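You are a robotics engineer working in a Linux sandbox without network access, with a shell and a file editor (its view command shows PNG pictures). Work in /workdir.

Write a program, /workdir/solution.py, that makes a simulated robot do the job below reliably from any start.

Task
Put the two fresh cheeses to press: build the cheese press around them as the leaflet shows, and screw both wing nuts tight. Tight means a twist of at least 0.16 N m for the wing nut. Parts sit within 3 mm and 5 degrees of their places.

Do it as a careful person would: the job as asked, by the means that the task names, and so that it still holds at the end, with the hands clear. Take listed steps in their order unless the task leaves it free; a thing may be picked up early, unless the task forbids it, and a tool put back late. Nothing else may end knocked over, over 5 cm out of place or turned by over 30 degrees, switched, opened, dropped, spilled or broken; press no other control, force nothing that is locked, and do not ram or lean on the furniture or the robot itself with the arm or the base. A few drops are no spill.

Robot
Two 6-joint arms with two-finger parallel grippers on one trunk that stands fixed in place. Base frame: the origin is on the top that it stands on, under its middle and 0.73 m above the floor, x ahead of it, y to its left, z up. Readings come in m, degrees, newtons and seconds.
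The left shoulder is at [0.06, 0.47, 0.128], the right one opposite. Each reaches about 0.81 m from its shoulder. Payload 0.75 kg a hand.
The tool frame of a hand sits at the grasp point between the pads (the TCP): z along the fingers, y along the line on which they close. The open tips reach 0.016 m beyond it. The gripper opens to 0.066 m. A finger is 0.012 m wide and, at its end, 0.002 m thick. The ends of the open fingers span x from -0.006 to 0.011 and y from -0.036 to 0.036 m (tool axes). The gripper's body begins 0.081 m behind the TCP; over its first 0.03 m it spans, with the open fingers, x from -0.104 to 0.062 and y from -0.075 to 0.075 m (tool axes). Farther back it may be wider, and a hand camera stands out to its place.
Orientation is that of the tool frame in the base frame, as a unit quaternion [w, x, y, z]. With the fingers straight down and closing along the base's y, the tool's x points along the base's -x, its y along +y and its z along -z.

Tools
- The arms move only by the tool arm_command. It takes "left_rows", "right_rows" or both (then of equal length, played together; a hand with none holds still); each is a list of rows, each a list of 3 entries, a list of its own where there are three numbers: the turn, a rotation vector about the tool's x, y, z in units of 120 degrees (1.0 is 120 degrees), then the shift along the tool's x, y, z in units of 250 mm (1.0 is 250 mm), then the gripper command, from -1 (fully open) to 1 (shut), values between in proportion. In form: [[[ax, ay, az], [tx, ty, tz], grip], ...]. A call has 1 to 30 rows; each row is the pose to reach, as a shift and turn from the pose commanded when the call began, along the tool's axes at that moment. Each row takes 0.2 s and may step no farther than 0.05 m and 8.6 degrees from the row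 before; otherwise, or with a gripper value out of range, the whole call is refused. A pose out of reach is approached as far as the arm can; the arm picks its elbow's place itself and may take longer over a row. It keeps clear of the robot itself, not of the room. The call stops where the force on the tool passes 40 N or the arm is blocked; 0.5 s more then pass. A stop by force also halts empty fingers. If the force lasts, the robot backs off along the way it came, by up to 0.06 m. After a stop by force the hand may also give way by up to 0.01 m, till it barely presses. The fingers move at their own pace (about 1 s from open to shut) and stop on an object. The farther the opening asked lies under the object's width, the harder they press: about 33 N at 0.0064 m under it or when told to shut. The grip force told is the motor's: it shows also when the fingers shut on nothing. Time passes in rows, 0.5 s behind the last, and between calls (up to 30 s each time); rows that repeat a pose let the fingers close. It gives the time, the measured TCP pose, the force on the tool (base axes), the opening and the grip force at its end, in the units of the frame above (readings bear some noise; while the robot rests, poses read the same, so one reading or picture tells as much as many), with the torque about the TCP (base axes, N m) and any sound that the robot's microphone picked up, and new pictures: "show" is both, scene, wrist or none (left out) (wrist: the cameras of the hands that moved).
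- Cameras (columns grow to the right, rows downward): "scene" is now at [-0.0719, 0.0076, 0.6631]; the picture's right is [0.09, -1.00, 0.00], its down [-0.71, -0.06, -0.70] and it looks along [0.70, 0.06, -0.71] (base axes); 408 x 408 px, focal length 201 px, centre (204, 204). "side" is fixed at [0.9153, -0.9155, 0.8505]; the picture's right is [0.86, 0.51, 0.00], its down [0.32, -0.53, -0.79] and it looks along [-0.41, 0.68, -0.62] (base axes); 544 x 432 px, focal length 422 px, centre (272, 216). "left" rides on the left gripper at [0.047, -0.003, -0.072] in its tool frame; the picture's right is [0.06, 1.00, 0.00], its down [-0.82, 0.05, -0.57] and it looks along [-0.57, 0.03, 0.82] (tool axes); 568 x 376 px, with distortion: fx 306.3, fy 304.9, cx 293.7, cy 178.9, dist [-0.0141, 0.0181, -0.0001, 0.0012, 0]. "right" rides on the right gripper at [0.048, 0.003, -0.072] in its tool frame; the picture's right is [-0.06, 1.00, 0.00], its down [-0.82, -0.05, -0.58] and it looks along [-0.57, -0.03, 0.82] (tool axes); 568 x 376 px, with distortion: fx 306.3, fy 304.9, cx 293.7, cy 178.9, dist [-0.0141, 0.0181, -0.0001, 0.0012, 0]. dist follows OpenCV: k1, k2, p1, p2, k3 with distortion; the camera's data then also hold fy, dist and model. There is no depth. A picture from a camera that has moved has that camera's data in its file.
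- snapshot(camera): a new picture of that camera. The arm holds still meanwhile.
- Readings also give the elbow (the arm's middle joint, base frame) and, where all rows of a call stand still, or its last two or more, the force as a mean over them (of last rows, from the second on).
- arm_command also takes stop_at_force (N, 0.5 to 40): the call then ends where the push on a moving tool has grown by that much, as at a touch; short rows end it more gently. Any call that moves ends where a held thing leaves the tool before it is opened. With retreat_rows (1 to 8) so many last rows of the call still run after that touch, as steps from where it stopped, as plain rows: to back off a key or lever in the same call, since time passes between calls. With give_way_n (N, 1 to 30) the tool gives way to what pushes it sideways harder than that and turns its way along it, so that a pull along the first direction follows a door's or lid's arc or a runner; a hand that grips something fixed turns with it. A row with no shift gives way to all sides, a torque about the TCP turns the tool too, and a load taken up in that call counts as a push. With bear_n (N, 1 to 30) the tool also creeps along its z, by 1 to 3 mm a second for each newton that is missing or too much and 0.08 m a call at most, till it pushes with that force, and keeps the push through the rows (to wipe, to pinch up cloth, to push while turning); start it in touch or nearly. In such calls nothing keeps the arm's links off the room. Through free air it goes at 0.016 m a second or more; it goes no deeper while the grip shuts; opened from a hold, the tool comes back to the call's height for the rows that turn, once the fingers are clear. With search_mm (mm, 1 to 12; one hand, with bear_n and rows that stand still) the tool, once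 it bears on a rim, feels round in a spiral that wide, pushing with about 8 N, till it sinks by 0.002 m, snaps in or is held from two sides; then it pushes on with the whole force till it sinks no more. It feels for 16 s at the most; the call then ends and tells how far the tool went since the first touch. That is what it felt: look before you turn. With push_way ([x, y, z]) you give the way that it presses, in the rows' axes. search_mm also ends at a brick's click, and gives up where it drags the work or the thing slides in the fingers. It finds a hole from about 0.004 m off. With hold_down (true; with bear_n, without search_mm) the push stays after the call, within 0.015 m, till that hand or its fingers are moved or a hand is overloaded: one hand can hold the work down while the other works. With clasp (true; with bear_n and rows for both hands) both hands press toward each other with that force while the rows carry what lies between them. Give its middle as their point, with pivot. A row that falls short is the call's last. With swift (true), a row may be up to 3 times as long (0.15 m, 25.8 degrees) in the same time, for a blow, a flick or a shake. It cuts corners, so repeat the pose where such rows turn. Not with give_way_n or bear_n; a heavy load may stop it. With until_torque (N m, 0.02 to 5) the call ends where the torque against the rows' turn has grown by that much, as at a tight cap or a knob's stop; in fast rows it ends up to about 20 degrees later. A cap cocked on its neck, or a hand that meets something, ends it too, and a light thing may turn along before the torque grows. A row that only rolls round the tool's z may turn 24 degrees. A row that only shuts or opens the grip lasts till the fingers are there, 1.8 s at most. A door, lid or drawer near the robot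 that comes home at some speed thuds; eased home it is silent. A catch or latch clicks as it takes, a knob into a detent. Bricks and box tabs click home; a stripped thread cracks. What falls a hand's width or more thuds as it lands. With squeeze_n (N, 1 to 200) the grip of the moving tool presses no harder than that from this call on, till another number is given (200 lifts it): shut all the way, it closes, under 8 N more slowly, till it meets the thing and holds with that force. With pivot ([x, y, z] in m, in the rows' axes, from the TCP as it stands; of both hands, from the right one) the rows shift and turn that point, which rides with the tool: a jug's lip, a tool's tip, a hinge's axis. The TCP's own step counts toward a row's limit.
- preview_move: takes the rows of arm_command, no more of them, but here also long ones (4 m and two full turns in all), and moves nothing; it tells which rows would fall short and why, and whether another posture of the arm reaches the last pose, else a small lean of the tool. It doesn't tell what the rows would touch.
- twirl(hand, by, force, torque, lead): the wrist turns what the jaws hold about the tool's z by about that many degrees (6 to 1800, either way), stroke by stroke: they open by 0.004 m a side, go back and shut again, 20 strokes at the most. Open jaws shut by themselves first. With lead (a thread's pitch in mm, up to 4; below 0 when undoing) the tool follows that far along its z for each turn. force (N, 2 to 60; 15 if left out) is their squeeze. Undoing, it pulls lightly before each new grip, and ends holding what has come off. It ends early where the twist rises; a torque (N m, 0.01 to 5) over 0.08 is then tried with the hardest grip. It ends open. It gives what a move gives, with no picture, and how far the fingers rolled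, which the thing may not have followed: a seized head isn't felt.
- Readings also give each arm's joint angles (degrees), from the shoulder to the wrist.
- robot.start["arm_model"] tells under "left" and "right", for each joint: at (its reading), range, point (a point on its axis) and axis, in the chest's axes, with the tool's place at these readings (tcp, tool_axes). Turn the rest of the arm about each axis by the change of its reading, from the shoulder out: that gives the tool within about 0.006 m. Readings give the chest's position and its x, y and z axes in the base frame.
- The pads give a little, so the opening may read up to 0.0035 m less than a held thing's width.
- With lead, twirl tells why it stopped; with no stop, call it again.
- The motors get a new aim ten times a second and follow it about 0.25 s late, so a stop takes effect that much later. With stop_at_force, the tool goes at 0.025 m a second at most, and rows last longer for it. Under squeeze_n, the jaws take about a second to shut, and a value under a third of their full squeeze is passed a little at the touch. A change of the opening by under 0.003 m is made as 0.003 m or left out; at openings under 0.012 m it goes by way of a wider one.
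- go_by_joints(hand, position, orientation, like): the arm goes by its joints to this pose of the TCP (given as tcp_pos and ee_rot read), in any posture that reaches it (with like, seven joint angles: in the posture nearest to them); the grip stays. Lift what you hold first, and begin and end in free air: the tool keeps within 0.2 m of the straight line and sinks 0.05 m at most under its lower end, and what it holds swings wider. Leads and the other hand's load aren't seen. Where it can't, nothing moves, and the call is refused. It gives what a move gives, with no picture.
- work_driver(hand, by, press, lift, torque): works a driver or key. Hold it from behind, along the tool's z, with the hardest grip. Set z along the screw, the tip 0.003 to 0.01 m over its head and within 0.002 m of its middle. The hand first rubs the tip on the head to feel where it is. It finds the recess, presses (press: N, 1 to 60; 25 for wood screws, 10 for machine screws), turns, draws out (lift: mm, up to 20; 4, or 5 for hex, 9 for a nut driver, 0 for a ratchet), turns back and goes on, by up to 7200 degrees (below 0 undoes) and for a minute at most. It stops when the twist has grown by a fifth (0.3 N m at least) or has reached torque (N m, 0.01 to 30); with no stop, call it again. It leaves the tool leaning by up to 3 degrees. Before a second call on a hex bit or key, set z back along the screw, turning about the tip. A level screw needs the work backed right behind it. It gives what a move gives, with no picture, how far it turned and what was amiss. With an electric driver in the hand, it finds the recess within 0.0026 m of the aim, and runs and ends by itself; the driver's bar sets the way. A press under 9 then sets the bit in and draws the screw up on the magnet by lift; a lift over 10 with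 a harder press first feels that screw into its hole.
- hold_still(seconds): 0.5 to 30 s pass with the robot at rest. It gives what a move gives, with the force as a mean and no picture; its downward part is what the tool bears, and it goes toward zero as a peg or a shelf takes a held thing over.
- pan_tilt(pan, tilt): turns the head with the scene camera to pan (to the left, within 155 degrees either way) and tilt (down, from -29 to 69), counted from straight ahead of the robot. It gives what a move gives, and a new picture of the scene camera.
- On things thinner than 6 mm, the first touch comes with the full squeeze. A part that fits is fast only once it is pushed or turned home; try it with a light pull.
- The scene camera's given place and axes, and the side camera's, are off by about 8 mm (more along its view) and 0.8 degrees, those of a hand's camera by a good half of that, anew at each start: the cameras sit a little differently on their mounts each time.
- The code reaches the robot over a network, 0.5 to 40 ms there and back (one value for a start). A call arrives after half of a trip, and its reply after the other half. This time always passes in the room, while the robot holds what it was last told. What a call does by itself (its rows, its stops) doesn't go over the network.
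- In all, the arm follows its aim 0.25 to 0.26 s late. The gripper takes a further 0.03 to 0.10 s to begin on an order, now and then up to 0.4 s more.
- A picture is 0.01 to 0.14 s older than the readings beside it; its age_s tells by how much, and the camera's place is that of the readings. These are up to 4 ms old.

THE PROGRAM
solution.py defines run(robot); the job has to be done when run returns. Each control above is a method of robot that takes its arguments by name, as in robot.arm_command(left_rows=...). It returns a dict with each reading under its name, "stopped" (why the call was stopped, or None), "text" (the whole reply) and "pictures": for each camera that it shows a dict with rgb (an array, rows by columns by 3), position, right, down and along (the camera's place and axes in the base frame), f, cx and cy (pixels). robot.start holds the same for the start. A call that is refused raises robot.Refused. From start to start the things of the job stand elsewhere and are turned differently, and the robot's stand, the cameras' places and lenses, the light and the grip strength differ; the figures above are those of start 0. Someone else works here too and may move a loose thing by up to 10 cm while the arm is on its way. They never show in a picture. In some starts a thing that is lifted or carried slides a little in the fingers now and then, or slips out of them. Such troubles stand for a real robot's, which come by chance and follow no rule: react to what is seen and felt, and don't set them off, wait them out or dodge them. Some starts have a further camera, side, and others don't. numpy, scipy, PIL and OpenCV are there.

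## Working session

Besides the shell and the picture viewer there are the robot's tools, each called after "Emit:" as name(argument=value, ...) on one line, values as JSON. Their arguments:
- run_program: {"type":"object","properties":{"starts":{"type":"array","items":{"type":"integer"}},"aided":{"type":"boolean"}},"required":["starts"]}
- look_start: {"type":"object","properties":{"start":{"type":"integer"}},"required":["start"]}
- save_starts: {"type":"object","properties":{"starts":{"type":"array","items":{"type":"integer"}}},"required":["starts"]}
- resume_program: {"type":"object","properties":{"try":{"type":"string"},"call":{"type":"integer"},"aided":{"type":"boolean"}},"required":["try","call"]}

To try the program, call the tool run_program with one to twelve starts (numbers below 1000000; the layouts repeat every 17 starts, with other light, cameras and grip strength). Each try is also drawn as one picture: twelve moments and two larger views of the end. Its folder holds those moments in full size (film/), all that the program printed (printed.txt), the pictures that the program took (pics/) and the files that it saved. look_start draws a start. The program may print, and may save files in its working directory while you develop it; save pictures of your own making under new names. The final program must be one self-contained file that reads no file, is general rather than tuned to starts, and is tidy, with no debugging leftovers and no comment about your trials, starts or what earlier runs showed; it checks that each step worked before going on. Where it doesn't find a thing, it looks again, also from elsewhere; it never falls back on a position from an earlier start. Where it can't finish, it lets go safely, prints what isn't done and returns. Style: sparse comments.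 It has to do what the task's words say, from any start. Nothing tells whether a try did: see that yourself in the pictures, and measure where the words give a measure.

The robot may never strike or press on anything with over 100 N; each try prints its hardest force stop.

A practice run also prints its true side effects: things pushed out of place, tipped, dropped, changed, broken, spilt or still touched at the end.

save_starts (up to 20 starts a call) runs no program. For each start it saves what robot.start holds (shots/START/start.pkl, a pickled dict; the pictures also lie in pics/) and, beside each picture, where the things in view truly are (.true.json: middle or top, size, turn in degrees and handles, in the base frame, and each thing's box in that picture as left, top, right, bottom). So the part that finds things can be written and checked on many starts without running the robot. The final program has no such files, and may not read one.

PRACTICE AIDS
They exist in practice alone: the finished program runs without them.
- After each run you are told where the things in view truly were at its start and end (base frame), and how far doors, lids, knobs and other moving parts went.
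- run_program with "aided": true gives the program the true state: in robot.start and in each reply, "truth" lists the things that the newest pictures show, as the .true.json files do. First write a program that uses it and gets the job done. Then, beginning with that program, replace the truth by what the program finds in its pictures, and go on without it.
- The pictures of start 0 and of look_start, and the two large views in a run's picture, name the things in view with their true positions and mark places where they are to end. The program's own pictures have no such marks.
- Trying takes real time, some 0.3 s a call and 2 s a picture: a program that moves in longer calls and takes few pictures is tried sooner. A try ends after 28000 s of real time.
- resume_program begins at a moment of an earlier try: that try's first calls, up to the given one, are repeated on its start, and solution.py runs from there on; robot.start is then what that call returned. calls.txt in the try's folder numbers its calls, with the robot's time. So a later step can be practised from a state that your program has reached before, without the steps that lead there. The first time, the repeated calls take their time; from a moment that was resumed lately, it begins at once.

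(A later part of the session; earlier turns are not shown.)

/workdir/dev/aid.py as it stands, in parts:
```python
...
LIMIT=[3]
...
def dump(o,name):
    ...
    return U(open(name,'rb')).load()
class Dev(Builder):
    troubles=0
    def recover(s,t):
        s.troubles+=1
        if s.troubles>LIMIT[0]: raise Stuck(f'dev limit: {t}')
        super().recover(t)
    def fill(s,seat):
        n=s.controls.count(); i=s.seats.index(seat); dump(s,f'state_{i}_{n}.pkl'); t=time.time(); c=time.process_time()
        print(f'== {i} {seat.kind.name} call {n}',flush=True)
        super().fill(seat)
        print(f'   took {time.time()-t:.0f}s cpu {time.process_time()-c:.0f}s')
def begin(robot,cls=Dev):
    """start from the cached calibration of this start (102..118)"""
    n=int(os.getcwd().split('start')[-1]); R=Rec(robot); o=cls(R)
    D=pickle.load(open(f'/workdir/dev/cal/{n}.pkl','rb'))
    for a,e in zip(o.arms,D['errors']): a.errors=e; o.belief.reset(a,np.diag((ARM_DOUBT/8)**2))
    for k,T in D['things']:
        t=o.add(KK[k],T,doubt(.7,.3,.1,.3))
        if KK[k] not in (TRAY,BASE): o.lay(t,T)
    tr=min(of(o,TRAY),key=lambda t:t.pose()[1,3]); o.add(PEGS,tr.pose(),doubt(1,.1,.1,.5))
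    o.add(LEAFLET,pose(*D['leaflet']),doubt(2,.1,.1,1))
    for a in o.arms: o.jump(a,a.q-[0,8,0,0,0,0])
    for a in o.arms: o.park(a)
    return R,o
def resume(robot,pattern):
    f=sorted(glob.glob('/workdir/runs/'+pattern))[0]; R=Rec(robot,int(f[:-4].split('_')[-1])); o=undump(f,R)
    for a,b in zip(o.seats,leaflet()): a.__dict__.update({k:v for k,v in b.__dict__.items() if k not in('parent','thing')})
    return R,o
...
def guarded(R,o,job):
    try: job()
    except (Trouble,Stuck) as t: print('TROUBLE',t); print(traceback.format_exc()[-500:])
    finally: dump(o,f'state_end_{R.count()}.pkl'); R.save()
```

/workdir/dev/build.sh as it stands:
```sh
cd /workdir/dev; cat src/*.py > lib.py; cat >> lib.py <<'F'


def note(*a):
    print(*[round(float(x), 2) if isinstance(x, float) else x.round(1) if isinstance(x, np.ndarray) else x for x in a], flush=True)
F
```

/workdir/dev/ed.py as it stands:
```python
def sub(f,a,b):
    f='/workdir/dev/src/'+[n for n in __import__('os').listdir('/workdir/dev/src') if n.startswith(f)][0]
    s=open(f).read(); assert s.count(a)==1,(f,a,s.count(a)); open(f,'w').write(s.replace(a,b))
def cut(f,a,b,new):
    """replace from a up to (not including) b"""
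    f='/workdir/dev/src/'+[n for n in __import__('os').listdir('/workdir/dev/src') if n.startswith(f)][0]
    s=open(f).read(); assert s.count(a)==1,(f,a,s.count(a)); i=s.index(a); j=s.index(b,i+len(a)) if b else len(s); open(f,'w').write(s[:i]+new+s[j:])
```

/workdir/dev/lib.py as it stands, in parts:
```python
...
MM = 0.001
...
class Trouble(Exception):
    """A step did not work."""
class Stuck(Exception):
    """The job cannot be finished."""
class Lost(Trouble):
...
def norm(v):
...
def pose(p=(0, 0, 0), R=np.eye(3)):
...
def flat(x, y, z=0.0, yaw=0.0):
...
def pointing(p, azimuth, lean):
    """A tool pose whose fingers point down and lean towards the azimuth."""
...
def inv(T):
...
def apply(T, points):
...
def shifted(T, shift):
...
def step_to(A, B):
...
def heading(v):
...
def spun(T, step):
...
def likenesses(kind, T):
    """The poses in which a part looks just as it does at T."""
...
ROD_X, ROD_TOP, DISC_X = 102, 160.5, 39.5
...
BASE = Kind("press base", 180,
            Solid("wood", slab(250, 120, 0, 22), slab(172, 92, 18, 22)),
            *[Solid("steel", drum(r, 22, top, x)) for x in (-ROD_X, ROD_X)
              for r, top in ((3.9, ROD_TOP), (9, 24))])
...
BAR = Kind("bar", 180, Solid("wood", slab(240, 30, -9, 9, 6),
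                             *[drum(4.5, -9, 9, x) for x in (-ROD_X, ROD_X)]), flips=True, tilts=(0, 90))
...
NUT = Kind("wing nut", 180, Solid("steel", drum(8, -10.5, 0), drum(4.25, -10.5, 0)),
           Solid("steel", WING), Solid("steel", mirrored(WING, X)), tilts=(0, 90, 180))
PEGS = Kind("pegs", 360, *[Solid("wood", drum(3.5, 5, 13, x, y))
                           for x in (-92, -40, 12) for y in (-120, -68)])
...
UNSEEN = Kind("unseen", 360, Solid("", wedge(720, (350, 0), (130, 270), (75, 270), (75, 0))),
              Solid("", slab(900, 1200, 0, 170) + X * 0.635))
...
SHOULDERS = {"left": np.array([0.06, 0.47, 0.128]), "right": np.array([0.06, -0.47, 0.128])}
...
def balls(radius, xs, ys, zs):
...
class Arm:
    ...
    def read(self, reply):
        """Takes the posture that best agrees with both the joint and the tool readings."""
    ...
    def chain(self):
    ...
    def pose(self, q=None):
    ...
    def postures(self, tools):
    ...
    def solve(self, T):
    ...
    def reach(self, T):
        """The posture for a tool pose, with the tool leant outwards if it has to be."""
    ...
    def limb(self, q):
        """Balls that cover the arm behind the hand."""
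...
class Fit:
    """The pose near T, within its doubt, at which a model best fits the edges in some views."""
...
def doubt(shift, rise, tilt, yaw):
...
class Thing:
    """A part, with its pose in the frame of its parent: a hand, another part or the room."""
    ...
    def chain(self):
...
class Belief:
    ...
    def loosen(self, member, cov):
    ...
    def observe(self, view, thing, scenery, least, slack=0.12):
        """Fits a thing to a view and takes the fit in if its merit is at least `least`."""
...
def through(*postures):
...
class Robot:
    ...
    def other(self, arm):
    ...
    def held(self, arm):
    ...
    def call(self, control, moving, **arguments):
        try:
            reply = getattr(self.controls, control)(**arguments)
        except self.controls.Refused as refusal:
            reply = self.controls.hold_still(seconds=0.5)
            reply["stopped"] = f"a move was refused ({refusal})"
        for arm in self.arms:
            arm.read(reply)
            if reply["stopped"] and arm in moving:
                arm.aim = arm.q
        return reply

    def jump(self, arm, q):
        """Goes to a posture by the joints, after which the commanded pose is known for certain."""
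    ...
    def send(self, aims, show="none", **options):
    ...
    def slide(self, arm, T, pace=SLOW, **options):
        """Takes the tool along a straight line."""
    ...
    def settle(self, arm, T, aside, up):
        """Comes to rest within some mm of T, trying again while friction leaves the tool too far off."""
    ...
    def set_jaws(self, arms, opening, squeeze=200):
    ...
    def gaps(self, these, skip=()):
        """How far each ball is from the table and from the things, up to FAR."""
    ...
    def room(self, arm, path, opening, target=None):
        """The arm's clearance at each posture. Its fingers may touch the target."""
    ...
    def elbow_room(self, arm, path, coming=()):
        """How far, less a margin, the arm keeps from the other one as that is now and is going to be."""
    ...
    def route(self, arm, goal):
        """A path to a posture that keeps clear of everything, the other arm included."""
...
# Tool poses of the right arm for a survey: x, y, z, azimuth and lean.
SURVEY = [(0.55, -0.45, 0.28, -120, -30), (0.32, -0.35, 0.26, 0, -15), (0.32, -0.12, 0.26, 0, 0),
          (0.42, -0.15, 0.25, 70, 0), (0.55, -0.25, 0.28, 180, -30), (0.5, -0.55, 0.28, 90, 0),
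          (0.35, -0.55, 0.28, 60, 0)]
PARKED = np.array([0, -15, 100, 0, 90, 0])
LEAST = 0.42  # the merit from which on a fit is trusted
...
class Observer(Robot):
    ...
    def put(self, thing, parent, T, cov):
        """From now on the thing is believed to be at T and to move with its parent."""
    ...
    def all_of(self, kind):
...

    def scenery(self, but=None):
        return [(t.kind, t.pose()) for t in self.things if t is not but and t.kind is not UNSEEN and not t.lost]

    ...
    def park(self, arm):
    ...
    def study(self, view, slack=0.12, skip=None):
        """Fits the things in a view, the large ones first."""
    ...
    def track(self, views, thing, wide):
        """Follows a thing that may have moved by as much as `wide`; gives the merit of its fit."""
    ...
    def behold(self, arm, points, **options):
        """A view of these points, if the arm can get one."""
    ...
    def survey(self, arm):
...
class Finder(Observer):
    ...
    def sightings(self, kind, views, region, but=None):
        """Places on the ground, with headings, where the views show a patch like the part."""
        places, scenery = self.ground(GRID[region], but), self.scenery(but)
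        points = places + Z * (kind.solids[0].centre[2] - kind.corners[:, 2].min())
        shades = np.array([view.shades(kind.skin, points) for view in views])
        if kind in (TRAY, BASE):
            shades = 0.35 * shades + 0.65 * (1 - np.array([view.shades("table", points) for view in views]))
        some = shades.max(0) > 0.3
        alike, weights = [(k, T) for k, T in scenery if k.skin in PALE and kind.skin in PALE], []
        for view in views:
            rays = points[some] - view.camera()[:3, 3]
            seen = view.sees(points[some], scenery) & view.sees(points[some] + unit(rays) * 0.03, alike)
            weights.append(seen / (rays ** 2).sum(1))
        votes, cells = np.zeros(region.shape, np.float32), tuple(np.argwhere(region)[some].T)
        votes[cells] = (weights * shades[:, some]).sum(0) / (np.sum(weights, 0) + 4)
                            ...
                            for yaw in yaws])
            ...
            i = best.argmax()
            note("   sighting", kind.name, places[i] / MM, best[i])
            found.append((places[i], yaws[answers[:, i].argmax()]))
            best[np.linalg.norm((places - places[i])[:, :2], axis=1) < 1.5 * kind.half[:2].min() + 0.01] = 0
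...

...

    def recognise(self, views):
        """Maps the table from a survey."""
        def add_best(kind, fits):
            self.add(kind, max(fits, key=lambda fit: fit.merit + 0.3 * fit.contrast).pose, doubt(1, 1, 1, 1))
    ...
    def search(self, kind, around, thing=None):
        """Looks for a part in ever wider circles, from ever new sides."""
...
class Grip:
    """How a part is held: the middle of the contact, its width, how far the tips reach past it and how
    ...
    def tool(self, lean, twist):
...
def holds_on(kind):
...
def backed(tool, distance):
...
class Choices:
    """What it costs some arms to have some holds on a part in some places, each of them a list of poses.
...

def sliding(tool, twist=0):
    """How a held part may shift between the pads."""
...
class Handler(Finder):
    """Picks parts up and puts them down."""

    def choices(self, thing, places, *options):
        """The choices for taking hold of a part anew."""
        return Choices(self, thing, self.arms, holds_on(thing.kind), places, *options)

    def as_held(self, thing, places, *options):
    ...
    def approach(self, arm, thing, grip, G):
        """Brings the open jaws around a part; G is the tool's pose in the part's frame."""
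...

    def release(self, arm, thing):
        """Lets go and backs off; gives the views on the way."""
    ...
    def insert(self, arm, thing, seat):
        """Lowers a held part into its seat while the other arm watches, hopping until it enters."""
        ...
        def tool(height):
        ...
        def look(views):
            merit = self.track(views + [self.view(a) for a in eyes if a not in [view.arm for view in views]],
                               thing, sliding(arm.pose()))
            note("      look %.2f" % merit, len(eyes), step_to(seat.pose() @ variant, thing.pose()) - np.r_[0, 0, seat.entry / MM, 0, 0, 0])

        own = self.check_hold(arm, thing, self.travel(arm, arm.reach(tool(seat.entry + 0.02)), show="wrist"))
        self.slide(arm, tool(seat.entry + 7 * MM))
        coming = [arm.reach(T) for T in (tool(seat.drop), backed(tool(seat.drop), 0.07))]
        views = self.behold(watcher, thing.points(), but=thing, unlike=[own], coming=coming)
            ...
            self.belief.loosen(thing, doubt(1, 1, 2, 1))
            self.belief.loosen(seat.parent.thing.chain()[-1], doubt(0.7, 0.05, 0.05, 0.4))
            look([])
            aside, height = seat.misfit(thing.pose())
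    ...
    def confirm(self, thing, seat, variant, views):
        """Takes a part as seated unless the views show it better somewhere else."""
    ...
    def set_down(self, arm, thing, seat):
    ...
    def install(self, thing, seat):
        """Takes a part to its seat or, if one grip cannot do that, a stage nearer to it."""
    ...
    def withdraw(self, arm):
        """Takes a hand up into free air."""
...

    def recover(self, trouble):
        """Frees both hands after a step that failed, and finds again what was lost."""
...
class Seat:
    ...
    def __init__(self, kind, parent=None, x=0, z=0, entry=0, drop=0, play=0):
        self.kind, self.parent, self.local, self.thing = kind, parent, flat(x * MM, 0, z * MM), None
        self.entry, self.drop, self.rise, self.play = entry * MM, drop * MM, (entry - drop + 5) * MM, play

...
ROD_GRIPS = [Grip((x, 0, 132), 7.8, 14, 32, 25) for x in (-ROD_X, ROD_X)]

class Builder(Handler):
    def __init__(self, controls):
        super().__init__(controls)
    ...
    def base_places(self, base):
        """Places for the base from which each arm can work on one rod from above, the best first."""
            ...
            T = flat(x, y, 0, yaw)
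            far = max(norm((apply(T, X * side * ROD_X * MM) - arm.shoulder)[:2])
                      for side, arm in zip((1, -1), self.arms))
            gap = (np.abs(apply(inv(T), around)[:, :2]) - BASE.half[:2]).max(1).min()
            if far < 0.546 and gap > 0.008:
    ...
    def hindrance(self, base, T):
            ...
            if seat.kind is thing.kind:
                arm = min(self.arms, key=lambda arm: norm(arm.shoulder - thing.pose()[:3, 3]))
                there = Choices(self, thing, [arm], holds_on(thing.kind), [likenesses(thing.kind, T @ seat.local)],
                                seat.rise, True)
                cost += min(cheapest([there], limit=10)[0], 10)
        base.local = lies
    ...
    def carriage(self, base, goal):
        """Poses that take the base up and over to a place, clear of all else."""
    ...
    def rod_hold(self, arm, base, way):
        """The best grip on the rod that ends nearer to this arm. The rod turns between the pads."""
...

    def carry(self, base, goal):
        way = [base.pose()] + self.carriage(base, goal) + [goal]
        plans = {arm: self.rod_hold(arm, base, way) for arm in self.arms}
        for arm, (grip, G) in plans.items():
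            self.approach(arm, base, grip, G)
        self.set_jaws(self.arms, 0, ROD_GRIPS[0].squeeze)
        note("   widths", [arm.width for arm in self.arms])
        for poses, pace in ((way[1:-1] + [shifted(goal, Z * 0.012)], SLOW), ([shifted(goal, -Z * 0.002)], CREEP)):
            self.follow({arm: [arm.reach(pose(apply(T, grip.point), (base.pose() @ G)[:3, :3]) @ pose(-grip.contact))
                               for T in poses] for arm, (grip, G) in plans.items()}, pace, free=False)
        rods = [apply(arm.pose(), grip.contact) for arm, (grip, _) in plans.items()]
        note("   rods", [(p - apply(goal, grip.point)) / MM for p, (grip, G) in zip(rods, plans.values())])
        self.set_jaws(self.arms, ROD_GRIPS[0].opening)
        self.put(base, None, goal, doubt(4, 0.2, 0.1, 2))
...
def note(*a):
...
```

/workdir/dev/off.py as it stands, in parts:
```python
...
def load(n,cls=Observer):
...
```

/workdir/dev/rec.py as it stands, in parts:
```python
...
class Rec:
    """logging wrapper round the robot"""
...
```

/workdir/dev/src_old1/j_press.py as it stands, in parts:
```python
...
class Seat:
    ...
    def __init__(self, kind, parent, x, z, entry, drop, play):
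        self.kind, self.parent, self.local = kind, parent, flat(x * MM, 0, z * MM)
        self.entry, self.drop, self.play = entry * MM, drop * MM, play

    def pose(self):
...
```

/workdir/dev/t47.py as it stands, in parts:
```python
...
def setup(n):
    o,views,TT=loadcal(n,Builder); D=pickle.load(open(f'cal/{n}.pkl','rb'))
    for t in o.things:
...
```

```bash
cd /workdir/dev; export OMP_NUM_THREADS=1 OPENBLAS_NUM_THREADS=1; cat > e1.py <<'E'
from ed import *
# ---- handler: recovery moves to the builder
cut('i_handle','''    def recover(self, trouble):''',None,'''
''')
sub('i_handle','''            merit = self.track(views + [self.view(a) for a in eyes if a not in [view.arm for view in views]],
                               thing, sliding(arm.pose()))
''','''            views = views + [self.view(a) for a in eyes if a not in [view.arm for view in views]]
            self.check_base(views)
            merit = self.track(views, thing, sliding(arm.pose()))
''')
sub('i_handle','''            self.belief.loosen(seat.parent.thing.chain()[-1], doubt(0.7, 0.05, 0.05, 0.4))
            look([])''','''            self.belief.loosen(self.base, BUMPED)
            look([])''')
sub('i_handle','''        self.belief.loosen(seat.parent.thing.chain()[-1], doubt(0.7, 0.05, 0.05, 0.4))
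        for view in views:''','''        self.belief.loosen(self.base, BUMPED)
        self.check_base(views)
        for view in views:''')
sub('i_handle','''        self.slide(arm, tool(seat.entry + 7 * MM))
''','''        self.check_base([own])
        self.slide(arm, tool(seat.entry + 7 * MM))
''')
sub('i_handle','''    def release(self, arm, thing):''','''    def check_base(self, views):
        """Makes sure that the base still stands where it is believed to."""
        fits = [self.belief.observe(view, self.base, self.scenery(self.base), LEAST) for view in views]
        merits = [fit.merit * fit.taken for fit in fits if fit.share > 0.15]
        note("      base", np.array([[fit.merit, fit.share] for fit in fits]).ravel() * 100)
        if max(merits, default=1) < 0.55 and self.track(views, self.base, doubt(6, 0.2, 0.1, 3)) < LEAST:
            raise Lost(self.base)

    def release(self, arm, thing):''')
sub('i_handle','''def sliding(tool''','''BUMPED = doubt(0.7, 0.05, 0.05, 0.4)


def sliding(tool''')
sub('i_handle','''    """Picks parts up and puts them down."""
''','''    """Picks parts up and puts them down."""

    @property
    def base(self):
        return self.all_of(BASE)[0]
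''')
sub('h_look','''    def scenery(self, but=None):''','''    def nearest_arm(self, point):
        return min(self.arms, key=lambda arm: norm(arm.shoulder - point))

    def scenery(self, but=None):''')
sub('h_seek','''    def recognise(self, views):
        """Maps the table from a survey."""
''','''    def explore(self):
        """Looks the table over from above, clear of all that may stand on it, and maps it."""
        self.things = [Thing(UNSEEN, np.eye(4))]
        for arm in self.arms:
            self.park(arm)
        self.recognise(self.survey(self.left) + self.survey(self.right))

    def recognise(self, views):
''')
sub('j_','''        self.kind, self.parent, self.local, self.thing = kind, parent, flat(x * MM, 0, z * MM), None
''','''        self.kind, self.parent, self.local = kind, parent, flat(x * MM, 0, z * MM)
        self.thing, self.loose = None, kind is NUT
''')
sub('j_','''                arm = min(self.arms, key=lambda arm: norm(arm.shoulder - thing.pose()[:3, 3]))
                there = Choices(self, thing, [arm], holds_on(thing.kind), [likenesses(thing.kind, T @ seat.local)],
                                seat.rise, True)
''','''                there = Choices(self, thing, [self.nearest_arm(thing.pose()[:3, 3])], holds_on(thing.kind),
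                                [likenesses(thing.kind, T @ seat.local)], seat.rise, True)
''')
sub('j_','''            far = max(norm((apply(T, X * side * ROD_X * MM) - arm.shoulder)[:2])
                      for side, arm in zip((1, -1), self.arms))
''','''            far = stretch(T)
''')
sub('j_','''class Builder(Handler):
''','''def stretch(T):
    """How far the arms must reach for the rods of a base at T."""
    rods = apply(T, np.outer([-ROD_X, ROD_X], X) * MM)
    return max(min(norm((rod - shoulder)[:2]) for rod in rods) for shoulder in SHOULDERS.values())


class Builder(Handler):
''')
cut('j_','''    def carry(self, base, goal):''','''        for arm, (grip, G) in plans.items():
            self.approach''','''    def plan_carry(self, base):
        for goal in self.base_places(base):
            with suppress(Trouble):
                way = [base.pose()] + self.carriage(base, goal) + [goal]
                return goal, way, {arm: self.rod_hold(arm, base, way) for arm in self.arms}
        raise Trouble("there is no place for the base within reach")

    def carry(self, base):
        """Lifts the base by its rods, with both hands, to where they can work on it."""
        goal, way, plans = self.plan_carry(base)
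        note("   goal", goal[:3, 3] / MM, heading(goal[:3, 0]))
''')
sub('j_','''        note("   widths", [arm.width for arm in self.arms])
''','''        note("   widths", [arm.width for arm in self.arms])
        if not all(arm.grip.fits(arm.width) for arm in self.arms):
            raise Lost(base)
''')
cut('j_','''        rods = [apply(arm.pose(), grip.contact)''','''        self.set_jaws(self.arms, ROD_GRIPS[0].opening)''','')
cut('j_','''        for arm in self.arms:
            self.study(self.view(arm, self.slide(arm, backed''',None,'''        self.check_base([self.view(arm, self.slide(arm, backed(arm.pose(), 0.07), show="wrist")) for arm in self.arms])
        note("   base", step_to(goal, base.pose()))
        if stretch(base.pose()) > 0.551 or norm((base.pose() - goal)[:3, 3]) > 0.012:
            raise Trouble("the base has not reached its place")


''')
E
python e1.py; cat > src/k_screw.py <<'E'
# ---------------------------------------------------------------- the wing nuts

PITCH = 1.25 * MM
NEAR_COLLAR = 0.1633  # the height of a nut that may seat within the next half turn
TWIST, FIRM, RISE = 0.25, 0.18, 0.0105  # N m: aimed at, surely tight, and gained per degree once seated
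STROKE_END = 90
WRENCH = Grip((0, 0, 4), 40, 8, 14, 200, Z * 90)
# The wrist rolls about the tool's z, so that is set near the nut's axis instead of the pads' middle.
WRENCH_TOOL = WRENCH.tool(0, 0) @ pose(X * 2 * MM)


class Screwer(Builder):
    """Turns the nuts by their wing tips, half a turn at a time."""

    def roll(self, arm, by, show="none"):
        count = int(abs(by) / 23) + 1
        shares = np.minimum(np.arange(1, count + 3) / count, 1)
        return self.send({arm: [arm.aim + np.eye(6)[5] * by * share for share in shares]}, show)

    def twist(self, arm, by):
        """Rolls the wrist on; gives the torque that it then bears."""
        return self.roll(arm, by)[arm.side + "_moment"][2]

    def square_up(self, arm, nut):
        """Takes the nut's half turn that leaves the wrist room for a stroke; gives the tool's pose."""
        level = flat(*nut.pose()[:3, 3], heading(nut.pose()[:3, 0]))
        rolls = [(arm.postures(T @ WRENCH_TOOL)[5], T) for T in spun(level, 180)]
        T = min(rolls, key=lambda r: abs(np.nan_to_num(r[0], nan=999) + 60))[1]
        nut.local = inv(nut.parent.pose()) @ T
        if arm.solve(T @ WRENCH_TOOL) is None:
            raise Trouble("a wing nut is out of reach")
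        return T @ WRENCH_TOOL

    def stroke(self, arm, seat, friction):
        """Turns a nut on, fast while it runs free and else in measured steps; gives its twist."""
        nut = seat.thing
        self.set_jaws([arm], 0)
        if abs(arm.width - WRENCH.width) > 2.5 * MM:
            raise Lost(nut)
        start, twists, step = arm.q[5], [0], 180 if nut.pose()[2, 3] > NEAR_COLLAR else 3
        while twists[-1] < TWIST and sum(twist > FIRM for twist in twists) < 4:
            left = STROKE_END + 30 * (twists[-1] > 0.08) - arm.aim[5]
            if left < 1:
                break
            twists.append(self.twist(arm, min(step, left)) - friction)
            step = np.clip(0.6 * (TWIST - twists[-1]) / RISE, 3, 13)
        twist = twists[-1]
        if twist > 0.12:
            twist = np.mean([self.twist(arm, 0.2) - friction for _ in range(3)] + [twist])
        by = arm.q[5] - start
        note("   stroke %.0f" % by, np.array(twists[1:]) * 100, twist)
        nut.local = shifted(nut.local @ flat(0, 0, yaw=-by), -Z * PITCH * by / 360)
        seat.local[2, 3] = nut.local[2, 3]
        self.belief.loosen(nut, doubt(0.3, 0.4, 0.3, 3))
        self.belief.loosen(self.base, BUMPED)
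        self.set_jaws([arm], WRENCH.opening)
        return twist

    def tighten(self, seat):
        nut = seat.thing
        arm = self.nearest_arm(nut.pose()[:3, 3])
        self.park(self.other(arm))
        self.square_up(arm, nut)
        self.approach(arm, nut, WRENCH, WRENCH_TOOL)
        self.roll(arm, -9)
        friction = np.mean([self.twist(arm, 1.5) for _ in range(6)])
        for _ in range(18):
            twist = self.stroke(arm, seat, friction)
            back = 0 if twist > FIRM else arm.solve(self.square_up(arm, nut))[5] - arm.aim[5]
            view = self.view(arm, self.roll(arm, back, "wrist"))
            merit = self.track([view], nut, doubt(0.5, 1, 0.5, 8))
            note("   z %.1f merit %.2f" % (nut.pose()[2, 3] / MM, merit), friction, step_to(arm.pose(), nut.pose() @ WRENCH_TOOL))
            if merit < LEAST:
                raise Lost(nut)
            if twist > FIRM:
                break
            self.settle(arm, self.square_up(arm, nut), 1.4, 2)
        self.slide(arm, backed(arm.pose(), 0.07))
        if twist <= FIRM or nut.pose()[2, 3] > NEAR_COLLAR:
            raise Trouble("a wing nut does not run down its rod")
        seat.loose = False


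E
cat > src/l_job.py <<'E'
# ---------------------------------------------------------------- the job

class Job(Screwer):
    """Works through the leaflet, and clears up after each step that fails."""

    def pending(self):
        return [seat for seat in self.seats if seat.thing is None or seat.loose]

    def advance(self, seat):
        free = [thing for thing in self.all_of(seat.kind) if thing.parent is None]
        if not self.all_of(PEGS):
            self.explore()
        elif seat.thing:
            self.tighten(seat)
        elif not free:
            self.search(seat.kind, np.array([0.5, 0, 0]))
        elif seat.kind is BASE:
            self.carry(self.base)
            seat.thing = self.base
        else:
            self.install(min(free, key=lambda t: norm((t.pose() - seat.pose())[:3, 3])), seat)

    def free_hands(self):
        for arm in self.arms:
            for thing in self.held(arm):
                if arm.width < min(arm.grip.width / 2, 5 * MM):
                    self.put(thing, None, thing.pose(), doubt(9, 9, 9, 9))
                    thing.lost = True
            self.withdraw(arm)
        for arm in self.arms:
            for thing in self.held(arm):
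                self.park(self.other(arm))
                thing.lost = False
                self.set_down(arm, thing, self.pending()[0])

    def in_seat(self, thing, seat):
        """Looks whether a part that was lost sight of sits in its seat after all."""
        if thing.kind is not seat.kind or thing is self.base or norm((thing.pose() - seat.pose())[:2, 3]) > 0.03:
            return False
        points, views = apply(seat.pose(), thing.kind.balls[:, :3]), []
        for arm in self.arms:
            views += self.behold(arm, points, but=thing, unlike=views)
        self.check_base(views)
        fit = max([Fit(views, thing.kind, T, doubt(1.5, 1.5, 1, 8 if seat.loose else 1), self.scenery(thing))
                   for T in spun(seat.pose(), 15)[:12 if seat.loose else 1]], key=lambda fit: fit.merit)
        note("   in seat?", fit.merit, fit.contrast)
        seat.thing = None
        if fit.merit < 0.5 or fit.contrast < 0.2:
            return False
        thing.lost = False
        self.confirm(thing, seat, flat(0, 0, yaw=heading((inv(seat.pose()) @ fit.pose)[:3, 0]) * seat.loose), views)
        return True

    def recover(self, trouble):
        """Frees both hands, and finds again what was lost."""
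        note("   RECOVER", trouble)
        if isinstance(trouble, Lost):
            trouble.thing.lost = True
        self.free_hands()
        for thing in self.things:
            if thing.lost and not self.in_seat(thing, self.pending()[0]):
                self.search(thing.kind, thing.pose()[:3, 3], thing)
                thing.lost = False
                if thing is self.base and not any(seat.thing for seat in self.seats if seat.kind is BAR):
                    self.seats[0].thing = None

    def build(self):
        trouble, tries = None, dict.fromkeys(self.seats, 0)
        while self.pending():
            tries[self.pending()[0]] += 1
            if max(tries.values()) > 12:
                raise Stuck(trouble)
            try:
                if trouble:
                    self.recover(trouble)
                self.advance(self.pending()[0])
                trouble = None
            except Trouble as mishap:
                trouble = mishap

    def clear_away(self):
        with suppress(Trouble, Stuck):
            self.free_hands()
        for arm in self.arms:
            with suppress(Trouble):
                self.park(arm)

    def work(self):
        for arm in self.arms:
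            self.jump(arm, arm.q - [0, 8, 0, 0, 0, 0])
        try:
            self.build()
        except Stuck as reason:
            print(f"Stopped: {reason}. Not done:", ", ".join(
                f"{'tighten' if seat.thing else 'place'} a {seat.kind.name}" for seat in self.pending()))
        self.clear_away()
        if not self.pending():
            print("The press is built and both wing nuts are tight.")


def run(robot):
    Job(robot).work()
E
bash build.sh; python - <<'E'
import re
s=open('aid.py').read()
a=s.index('class Dev'); b=s.index('def begin')
s=s[:a]+'''class Dev(Job):
    troubles=0
    def recover(s,t):
        s.troubles+=1
        if s.troubles>LIMIT[0]: raise Stuck(f'dev limit: {t}')
        print(traceback.format_exception(t)[-2].strip().split('\\n')[0][-30:],'call',s.controls.count())
        dump((s,t),f'trouble_{s.controls.count()}.pkl')
        super().recover(t)
    def advance(s,seat):
        n=s.controls.count(); i=s.seats.index(seat); dump(s,f'state_{i}_{n}.pkl'); t=time.time(); c=time.process_time()
        print(f'== {i} {seat.kind.name} call {n}',flush=True)
        if i>=UNTIL[0]: raise Stuck('dev stop')
        super().advance(seat)
        print(f'   took {time.time()-t:.0f}s cpu {time.process_time()-c:.0f}s')
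UNTIL=[99]
def full(robot):
    R=Rec(robot); o=Dev(R); guarded(R,o,o.work)
'''+s[b:]
s=s.replace("if k not in('parent','thing')})","if k not in('parent','thing') and not (k in('loose','local') and hasattr(a,'loose'))})")
s=s.replace("except (Trouble,Stuck) as t: print('TROUBLE',t); print(traceback.format_exc()[-500:])","except Exception as t: print('TROUBLE',t); print(traceback.format_exc()[-700:])")
open('aid.py','w').write(s)
E
cat > ../solution.py <<'E'
import sys; sys.path.insert(0,'/workdir/dev')
from aid import *
def run(robot):
    R,o=resume(robot,'034_start106/state_end_*')
    LIMIT[0]=2
    guarded(R,o,lambda:(o.build(),o.clear_away()))
E
sed -i 's/loadcal(n,Builder)/loadcal(n,Job)/' t47.py
```

```text
(no output)
```

Emit:
resume_program(try="034_start106", call=418, aided=true)

```text
start 106: the program ran to its end; ended at 1392 s after 228 calls; force stops 0; side effects: none; picture: runs/037_start106/film.png
truly, at the start (base frame, m): cheese press base middle [0.431, -0.056, 0.08], turned 114.0 degrees; whey pan middle [0.451, -0.408, 0.019], turned -173.0 degrees; press bar middle [0.49, -0.277, 0.019], turned -173.0 degrees; cheese hoop middle [0.641, 0.12, 0.032], turned -159.0 degrees; fresh cheese middle [0.548, 0.187, 0.025], turned -144.0 degrees; cheese follower middle [0.427, 0.2, 0.028], turned 90.0 degrees; press spring middle [0.63, -0.431, 0.025], turned 97.0 degrees; spring collar middle [0.624, -0.381, 0.015], turned 97.0 degrees; cheese hoop middle [0.681, 0.357, 0.03], turned 114.0 degrees; fresh cheese middle [0.533, 0.365, 0.025], turned -134.0 degrees; cheese follower middle [0.474, 0.276, 0.028], turned 154.0 degrees; press spring middle [0.53, -0.496, 0.009], turned 10.0 degrees; spring collar middle [0.572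, -0.388, 0.015], turned 97.0 degrees; wing nut middle [0.592, -0.482, 0.008], turned 58.0 degrees; wing nut middle [0.566, -0.336, 0.021], turned 97.0 degrees; leaflet middle [0.183, 0.002, 0.133], turned 97.0 degrees
truly, at the end (base frame, m): cheese press base middle [0.391, -0.018, 0.08], turned 91.0 degrees; whey pan middle [0.392, -0.019, 0.027], turned -90.0 degrees; press bar middle [0.39, -0.018, 0.101], turned -89.0 degrees; cheese hoop middle [0.392, -0.059, 0.046], turned 172.0 degrees; cheese follower middle [0.392, -0.06, 0.074], turned 118.0 degrees; press spring middle [0.389, 0.083, 0.125], turned 142.0 degrees; spring collar middle [0.392, -0.121, 0.145], turned 68.0 degrees; cheese hoop middle [0.391, 0.021, 0.046], turned 147.0 degrees; cheese follower middle [0.391, 0.02, 0.074], turned -144.0 degrees; press spring middle [0.393, -0.121, 0.125], turned 165.0 degrees; spring collar middle [0.389, 0.083, 0.145], turned 113.0 degrees; wing nut middle [0.392, -0.12, 0.162], turned -170.0 degrees; wing nut middle [0.39, 0.084, 0.162], turned 131.0 degrees; press bar board middle [0.5, -0.356, 0.009], turned 97.0 degrees; cheese hoop board middle [0.525, 0.25, 0.005], turned 90.0 degrees
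z 168.5 merit 0.71 0.03 [-0.4  1.7  0.9  0.2 -0.2  0.4]
   stroke 179 [0.8] 0.01
   z 167.9 merit 0.73 0.03 [ 0.5  0.4 -0.2 -0.1 -0.4  1. ]
   stroke 179 [0.8] 0.01
   z 167.4 merit 0.75 0.03 [ 0.8  0.2 -1.6 -0.  -0.4  1.8]
   stroke 181 [1.8 1.8] 0.02
   z 166.8 merit 0.72 0.03 [ 1.  -0.5  0.   0.1 -0.4  0.9]
   stroke 179 [1.8] 0.02
   z 166.3 merit 0.72 0.03 [-0.7  1.2 -0.6  0.4  0.1  1.8]
   stroke 181 [1.8 2.8] 0.03
   z 165.7 merit 0.71 0.03 [-0.7  1.3  1.5  0.3 -0.3  1.2]
   stroke 180 [1.8] 0.02
   z 165.1 merit 0.75 0.03 [ 0.1  0.6  2.7 -0.2 -0.4  1.1]
   stroke 181 [5.8 4.8] 0.05
   z 164.4 merit 0.74 0.03 [ 0.6  1.6 -2.2  0.5 -0.1  1. ]
   stroke 180 [1.8] 0.02
   z 163.9 merit 0.72 0.03 [ 0.4  1.5 -1.1  0.3 -0.1  1.4]
   stroke 179 [-2.2] -0.02
   z 163.3 merit 0.72 0.03 [-0.5  1.5 -0.3  0.3 -0.   1.2]
   stroke 181 [ 2.8  4.8  1.8  1.8  3.8  1.8  4.8  0.8  5.8  7.8  4.8  4.8  5.8  7.8 -0.2  2.8  2.8] 0.03
   z 162.5 merit 0.75 0.03 [-0.7  1.8 -0.2  0.1 -0.1  0.7]
   stroke 174 [ 4.8  2.8  2.8  4.8  3.8  7.8  1.8 -0.2  4.8  3.8  1.8  4.8  5.8  6.8 14.8 25.8] 0.23
   z 161.7 merit 0.72 0.03 [-1.5 -0.5 -0.8 -0.3  0.4  1. ]
   took 316s cpu 7s
== 14 wing nut call 532
   approach 0.74 [ 0.2  0.3  0.1 -0.   0.   0.1]
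   approach 0.74 [ 0.3  0.2  0.1 -0.   0.   0.1]
   stroke 148 [1.] 0.01
   z 168.2 merit 0.72 0.02 [-1.7  0.3 -2.8  0.1  0.1  0.1]
   stroke 180 [2.] 0.02
   z 167.5 merit 0.69 0.02 [-2.4 -0.3 -1.4 -0.1  0.1  0.3]
   stroke 179 [6.] 0.06
   z 166.8 merit 0.72 0.02 [-2.2  0.5  0.   0.1  0.4  0.7]
   stroke 180 [3.] 0.03
   z 166.4 merit 0.72 0.02 [-1.2  0.  -0.9  0.3  0.1  0.6]
   stroke 179 [5.] 0.05
   z 166.0 merit 0.69 0.02 [-0.1  0.5 -1.1  0.4 -0.   1.1]
   stroke 179 [6.] 0.06
   z 165.3 merit 0.72 0.02 [-1.8 -0.5 -2.1  0.   0.1  1.6]
   stroke 181 [2. 4.] 0.04
   z 164.7 merit 0.72 0.02 [-1.5 -0.  -0.7  0.3  0.1  0.8]
   stroke 180 [2.] 0.02
   z 164.0 merit 0.69 0.02 [-0.8 -0.1 -0.5  0.5 -0.1  0.8]
   stroke 180 [6.] 0.06
   z 163.4 merit 0.67 0.02 [-0.8  0.7 -1.6  0.6 -0.2  1.2]
   stroke 179 [0.] 0.0
   z 162.7 merit 0.71 0.02 [-2.  -0.4 -2.4  0.1  0.3  2. ]
   stroke 181 [2. 0. 3. 2. 4. 8. 6. 4. 1. 4. 3. 5. 2. 4. 2. 4.] 0.04
   z 162.1 merit 0.71 0.02 [-0.1  0.3 -1.2  0.3  0.2  0.3]
   stroke 180 [6. 4. 4. 3. 3. 3. 5. 6. 4. 3. 2. 4. 5. 3. 5. 4.] 0.04
   z 161.3 merit 0.73 0.02 [-0.1  0.9 -1.9  0.2  0.2  0.6]
   stroke 38 [ 5.  3. 10. 21. 28.] 0.24
   z 161.3 merit 0.72 0.02 [ 0.   0.6 -2.3  0.1  0.1  0.7]
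   took 355s cpu 8s
```

```bash
cd /workdir/dev; export OMP_NUM_THREADS=1 OPENBLAS_NUM_THREADS=1; cat > e1.py <<'E'
from ed import *
cut('k_','''            twists.append(self.twist(arm, min(step''','''        by = arm.q[5] - start''','''            twist = self.twist(arm, min(step, left)) - friction
            if twist > 0.13:
                twist = np.mean([twist] + [self.twist(arm, 0.2) - friction for _ in range(3)])
            twists.append(twist)
            step = np.clip(0.6 * (TWIST - twist) / RISE, 3, 13)
''')
sub('k_','''np.array(twists[1:]) * 100, twist)''','''(np.array(twists[1:]) * 100).round()[-7:])''')
sub('k_','''        return twist

    def tighten''','''        return twists[-1]

    def tighten''')
sub('k_','''sum(twist > FIRM for twist in twists) < 4:''','''sum(t > FIRM for t in twists) < 4:''')
sub('h_seek','''            note("   sighting", kind.name, places[i] / MM, best[i])
''','')
E
python e1.py; bash build.sh; cat > ../solution.py <<'E'
import sys; sys.path.insert(0,'/workdir/dev')
from aid import *
def run(robot):
    LIMIT[0]=4
    full(robot)
E
```

```text
(no output)
```

Emit:
run_program(starts=[111,102], aided=true)

```text
start 111: the program ran to its end; ended at 300 s after 74 calls; force stops 0; side effects: none; picture: runs/038_start111/film.png
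truly, at the start (base frame, m): cheese press base middle [0.467, 0.076, 0.08], turned 79.0 degrees; whey pan middle [0.434, -0.349, 0.019], turned -90.0 degrees; press bar middle [0.53, -0.174, 0.019], turned -177.0 degrees; cheese hoop middle [0.54, 0.493, 0.03], turned -67.0 degrees; fresh cheese middle [0.499, 0.276, 0.025], turned -114.0 degrees; cheese follower middle [0.418, 0.346, 0.028], turned 31.0 degrees; press spring middle [0.64, -0.38, 0.015], turned -15.0 degrees; spring collar middle [0.655, -0.289, 0.015], turned 93.0 degrees; cheese hoop middle [0.654, 0.431, 0.034], turned 52.0 degrees; fresh cheese middle [0.669, 0.328, 0.025], turned 79.0 degrees; cheese follower middle [0.423, 0.453, 0.028], turned 136.0 degrees; press spring middle [0.596, -0.306, 0.025], turned -166.0 degrees; spring collar middle [0.517, -0.371, 0.015], turned -91.0 degrees; wing nut middle [0.613, -0.221, 0.018], turned 8.0 degrees; wing nut middle [0.459, -0.123, 0.008], turned -120.0 degrees; leaflet middle [0.243, -0.079, 0.133], turned 93.0 degrees
truly, at the end (base frame, m): cheese press base middle [0.467, 0.076, 0.08], turned 79.0 degrees; whey pan middle [0.434, -0.349, 0.019], turned -90.0 degrees; press bar middle [0.53, -0.174, 0.019], turned -177.0 degrees; cheese hoop middle [0.54, 0.493, 0.03], turned -67.0 degrees; fresh cheese middle [0.499, 0.276, 0.025], turned -114.0 degrees; cheese follower middle [0.418, 0.346, 0.028], turned 31.0 degrees; press spring middle [0.64, -0.38, 0.015], turned -15.0 degrees; spring collar middle [0.655, -0.289, 0.015], turned 93.0 degrees; cheese hoop middle [0.654, 0.431, 0.034], turned 52.0 degrees; fresh cheese middle [0.669, 0.328, 0.025], turned 79.0 degrees; cheese follower middle [0.423, 0.453, 0.028], turned 136.0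 degrees; press spring middle [0.596, -0.306, 0.025], turned -166.0 degrees; spring collar middle [0.517, -0.371, 0.015], turned -91.0 degrees; wing nut middle [0.613, -0.221, 0.018], turned 8.0 degrees; wing nut middle [0.459, -0.123, 0.008], turned -120.0 degrees; cheese hoop board middle [0.524, 0.354, 0.005], turned 90.0 degrees
== 0 press base call 2
ev/lib.py", line 995, in route call 15
   RECOVER no way is free
== 0 press base call 17
ev/lib.py", line 995, in route call 29
   RECOVER no way is free
== 0 press base call 31
ev/lib.py", line 995, in route call 43
   RECOVER no way is free
== 0 press base call 45
ev/lib.py", line 995, in route call 57
   RECOVER no way is free
== 0 press base call 59
Stopped: dev limit: no way is free. Not done: place a press base, place a whey pan, place a hoop, place a hoop, place a cheese, place a cheese, place a follower, place a follower, place a bar, place a spring, place a spring, place a collar, place a collar, place a wing nut, place a wing nut

start 102: the program ran to its end; ended at 300 s after 74 calls; force stops 0; side effects: none; picture: runs/038_start102/film.png
truly, at the start (base frame, m): cheese press base middle [0.473, 0.076, 0.08], turned 9.0 degrees; whey pan middle [0.465, -0.286, 0.019], turned 179.0 degrees; press bar middle [0.438, -0.101, 0.016], turned 163.0 degrees; cheese hoop middle [0.674, 0.23, 0.03], turned 153.0 degrees; fresh cheese middle [0.555, 0.247, 0.025], turned -55.0 degrees; cheese follower middle [0.453, 0.292, 0.028], turned 30.0 degrees; press spring middle [0.599, -0.348, 0.025], turned -118.0 degrees; spring collar middle [0.506, -0.368, 0.012], turned 7.0 degrees; cheese hoop middle [0.69, 0.403, 0.03], turned 1.0 degrees; fresh cheese middle [0.495, 0.443, 0.025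], turned -135.0 degrees; cheese follower middle [0.385, 0.393, 0.028], turned -63.0 degrees; press spring middle [0.646, -0.379, 0.015], turned -113.0 degrees; spring collar middle [0.588, -0.284, 0.015], turned 89.0 degrees; wing nut middle [0.634, -0.264, 0.018], turned -90.0 degrees; wing nut middle [0.506, -0.205, 0.018], turned -13.0 degrees; leaflet middle [0.18, 0.088, 0.133], turned 91.0 degrees
truly, at the end (base frame, m): cheese press base middle [0.473, 0.076, 0.08], turned 9.0 degrees; whey pan middle [0.465, -0.286, 0.019], turned 179.0 degrees; press bar middle [0.438, -0.101, 0.016], turned 163.0 degrees; cheese hoop middle [0.674, 0.23, 0.03], turned 153.0 degrees; fresh cheese middle [0.555, 0.247, 0.025], turned -55.0 degrees; cheese follower middle [0.453, 0.292, 0.028], turned 30.0 degrees; press spring middle [0.599, -0.348, 0.025], turned -118.0 degrees; spring collar middle [0.506, -0.368, 0.012], turned 7.0 degrees; cheese hoop middle [0.69, 0.403, 0.03], turned 1.0 degrees; fresh cheese middle [0.495, 0.443, 0.025], turned -135.0 degrees; cheese follower middle [0.385, 0.393, 0.028], turned -63.0 degrees; press spring middle [0.646, -0.379, 0.015], turned -113.0 degrees; spring collar middle [0.588, -0.284, 0.015], turned 89.0 degrees; wing nut middle [0.634, -0.264, 0.018], turned -90.0 degrees; wing nut middle [0.506, -0.205, 0.018], turned -13.0 degrees; cheese hoop board middle [0.516, 0.342, 0.005], turned 88.0 degrees
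== 0 press base call 2
ev/lib.py", line 995, in route call 15
   RECOVER no way is free
== 0 press base call 17
ev/lib.py", line 995, in route call 29
   RECOVER no way is free
== 0 press base call 31
ev/lib.py", line 995, in route call 43
   RECOVER no way is free
== 0 press base call 45
ev/lib.py", line 995, in route call 57
   RECOVER no way is free
== 0 press base call 59
Stopped: dev limit: no way is free. Not done: place a press base, place a whey pan, place a hoop, place a hoop, place a cheese, place a cheese, place a follower, place a follower, place a bar, place a spring, place a spring, place a collar, place a collar, place a wing nut, place a wing nut
```

```bash
cd /workdir/dev; export OMP_NUM_THREADS=1 OPENBLAS_NUM_THREADS=1; cat > t57.py <<'E'
from aid import *
from off import load
o,_,_=load(111,Job); o.things=[Thing(UNSEEN,np.eye(4))]
for a in o.arms: a.q=PARKED.astype(float); a.width=.066
for arm in o.arms:
    side=1 if arm is o.right else -1
    for x,y,z,az,lean in SURVEY+[None]*0:
        q=arm.reach(pointing((x,side*y,z),side*az,lean)); L=arm.limb(q); g=o.gaps(L)
        try: p=o.route(arm,q); r='ok %.0f'%(o.room(arm,p,.066).min()/MM)
        except Trouble as t: r='FAIL'
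        print(arm.side,q.round(),(o.room(arm,[q],.066)/MM).round(),(o.elbow_room(arm,[q])/MM).round(),g.argmin(),(L[g.argmin()]/MM).round(),r); arm.q=q
    try: o.route(arm,PARKED); print('park ok')
    except Trouble: print('park FAIL')
    arm.q=PARKED.astype(float)
import glob
print([(lambda D:((D['leaflet'][0][:2]*1000).round().tolist(),round(heading(D['leaflet'][1][:,0]))))(pickle.load(open(f'cal/{n}.pkl','rb'))) for n in range(102,119)])
E
python t57.py
```

```text
left [   9.   18.   60.  -28.   89. -114.] [27.] [803.] 0 [514. 513. 406.  36.] ok 27
left [-21.  -5.  91.  -6. 108. -22.] [27.] [628.] 0 [358. 350. 400.  36.] ok 27
left [-53.  16.  62.   0. 102. -53.] [-0.] [399.] 18 [117. 393. 311.  38.] ok -0
left [-42.  28.  45.  -0. 107.  28.] [-8.] [406.] 18 [158. 383. 288.  38.] ok -8
left [-29.  19.  59.  15.  75. 150.] [18.] [549.] 18 [151. 419. 307.  38.] ok -8
left [ 10.  21.  51.  -0. 108. 100.] [27.] [804.] 0 [500. 550. 425.  36.] ok 18
left [ 15. -10.  92.  -0.  99.  75.] [27.] [804.] 0 [350. 550. 425.  36.] ok 27
park ok
right [ -9.  18.  60.  28.  89. 114.] [27.] [803.] 0 [ 514. -513.  406.   36.] ok 27
right [ 21.  -5.  91.   6. 108.  22.] [27.] [628.] 0 [ 358. -350.  400.   36.] ok 27
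right [ 53.  16.  62.  -0. 102.  53.] [-0.] [399.] 18 [ 117. -393.  311.   38.] ok -0
right [ 42.  28.  45.   0. 107. -28.] [-8.] [406.] 18 [ 158. -383.  288.   38.] FAIL
right [  29.   19.   59.  -15.   75. -150.] [18.] [549.] 18 [ 151. -419.  307.   38.] ok -8
right [ -10.   21.   51.    0.  108. -100.] [27.] [804.] 0 [ 500. -550.  425.   36.] ok 18
right [-15. -10.  92.   0.  99. -75.] [27.] [804.] 0 [ 350. -550.  425.   36.] ok 27
park okTraceback (most recent call last):
  File "/workdir/dev/t57.py", line 16, in <module>
    print([(lambda D:((D['leaflet'][0][:2]*1000).round().tolist(),round(heading(D['leaflet'][1][:,0]))))(pickle.load(open(f'cal/{n}.pkl','rb'))) for n in range(102,119)])
           ~~~~~~~~~~~~~~~~~~~~~~~~~~~~~~~~~~~~~~~~~~~~~~~~~~~~~~~~~~~~~~~~~~~~~~~~~~~~~~~~~~~~~~~~~~~~~^^^^^^^^^^^^^^^^^^^^^^^^^^^^^^^^^^^^^^^^
  File "/workdir/dev/t57.py", line 16, in <lambda>
    print([(lambda D:((D['leaflet'][0][:2]*1000).round().tolist(),round(heading(D['leaflet'][1][:,0]))))(pickle.load(open(f'cal/{n}.pkl','rb'))) for n in range(102,119)])
                      ^^^^^^^^^^^^^^^^^^^^^^^^^^^^^^^^
AttributeError: 'list' object has no attribute 'round'. Did you mean: 'count'?
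```

```bash
cd /workdir/dev; export OMP_NUM_THREADS=1 OPENBLAS_NUM_THREADS=1; cat > t58.py <<'E'
from aid import *
from off import load
o,_,_=load(111,Job); arm=o.right
Q=[arm.reach(pointing((x,y,z),az,lean)) for x,y,z,az,lean in SURVEY]; P=through(PARKED,*Q,PARKED); L=np.array([arm.limb(q) for q in P])
for n in range(102,119):
    T=pose(*pickle.load(open(f'cal/{n}.pkl','rb'))['leaflet']); o.things=[Thing(LEAFLET,T)]
    r=apply(T,np.array([[-55,-210,265],[-55,210,265]])*MM)/MM
    print(n,r[:,:2].round().tolist(),[round(o.gaps(L*[1,s,1,1]).min()/MM) for s in (1,-1)])
E
python t58.py
```

```text
102 [[129.0, -123.0], [121.0, 297.0]] [30, 30]
103 [[116.0, -58.0], [153.0, 360.0]] [30, -15]
104 [[121.0, -312.0], [107.0, 108.0]] [24, 30]
105 [[157.0, -165.0], [135.0, 255.0]] [30, 30]
106 [[154.0, -213.0], [103.0, 204.0]] [30, 30]
107 [[104.0, -173.0], [163.0, 243.0]] [30, 30]
108 [[152.0, -233.0], [144.0, 187.0]] [30, 30]
109 [[121.0, -94.0], [187.0, 321.0]] [30, 10]
110 [[141.0, -288.0], [163.0, 132.0]] [30, 30]
111 [[199.0, -292.0], [177.0, 128.0]] [30, 30]
112 [[153.0, -354.0], [123.0, 65.0]] [-9, 30]
113 [[124.0, -281.0], [124.0, 139.0]] [30, 30]
114 [[101.0, -260.0], [109.0, 160.0]] [30, 30]
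115 [[168.0, -169.0], [146.0, 251.0]] [30, 30]
116 [[126.0, -101.0], [148.0, 319.0]] [30, 17]
117 [[140.0, -261.0], [148.0, 159.0]] [30, 30]
118 [[104.0, -256.0], [184.0, 157.0]] [30, 30]
```

```bash
cd /workdir/dev; export OMP_NUM_THREADS=1 OPENBLAS_NUM_THREADS=1; cat > e1.py <<'E'
from ed import *
cut('h_look','SURVEY = [','PARKED =','''SURVEY = [(0.55, -0.45, 0.28, -120, -30), (0.32, -0.35, 0.26, 0, -15), (0.31, -0.15, 0.25, 10, 0),
          (0.42, -0.17, 0.24, 70, 10), (0.55, -0.25, 0.28, 180, -30), (0.5, -0.55, 0.28, 90, 0),
          (0.35, -0.55, 0.28, 60, 0)]
''')
E
python e1.py; bash build.sh; python t58.py | awk '{print $1,$(NF-1),$NF}' | tr '\n' ' '; sed -i '$d' t57.py; python t57.py
```

```text
102 [30, 30] 103 [30, 11] 104 [30, 30] 105 [30, 30] 106 [30, 30] 107 [30, 30] 108 [30, 30] 109 [30, 30] 110 [30, 30] 111 [30, 30] 112 [16, 30] 113 [30, 30] 114 [30, 30] 115 [30, 30] 116 [30, 30] 117 [30, 30] 118 [30, 30] left [   9.   18.   60.  -28.   89. -114.] [27.] [803.] 0 [514. 513. 406.  36.] ok 27
left [-21.  -5.  91.  -6. 108. -22.] [27.] [628.] 0 [358. 350. 400.  36.] ok 27
left [-52.   9.  74.   0.  97. -42.] [11.] [431.] 18 [105. 412. 321.  38.] ok 11
left [-38.  16.  67.  -5.  89.  32.] [11.] [445.] 18 [136. 412. 311.  38.] ok 11
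left [-29.  19.  59.  15.  75. 150.] [18.] [549.] 18 [151. 419. 307.  38.] ok 11
left [ 10.  21.  51.  -0. 108. 100.] [27.] [804.] 0 [500. 550. 425.  36.] ok 18
left [ 15. -10.  92.  -0.  99.  75.] [27.] [804.] 0 [350. 550. 425.  36.] ok 27
park ok
right [ -9.  18.  60.  28.  89. 114.] [27.] [803.] 0 [ 514. -513.  406.   36.] ok 27
right [ 21.  -5.  91.   6. 108.  22.] [27.] [628.] 0 [ 358. -350.  400.   36.] ok 27
right [52.  9. 74. -0. 97. 42.] [11.] [431.] 18 [ 105. -412.  321.   38.] ok 11
right [ 38.  16.  67.   5.  89. -32.] [11.] [445.] 18 [ 136. -412.  311.   38.] ok 11
right [  29.   19.   59.  -15.   75. -150.] [18.] [549.] 18 [ 151. -419.  307.   38.] ok 11
right [ -10.   21.   51.    0.  108. -100.] [27.] [804.] 0 [ 500. -550.  425.   36.] ok 18
right [-15. -10.  92.   0.  99. -75.] [27.] [804.] 0 [ 350. -550.  425.   36.] ok 27
park ok
```

```bash
cd /workdir/runs; for d in 038_start111 038_start102; do ls -l --time-style=full-iso $d | awk '{print $7,$9}' | sort | sed -n '2p;$p'; done
```

```text
00:00:00.000000000 calls.txt
05:38:35.842734147 film
00:00:00.000000000 calls.txt
05:38:32.326733999 film
```

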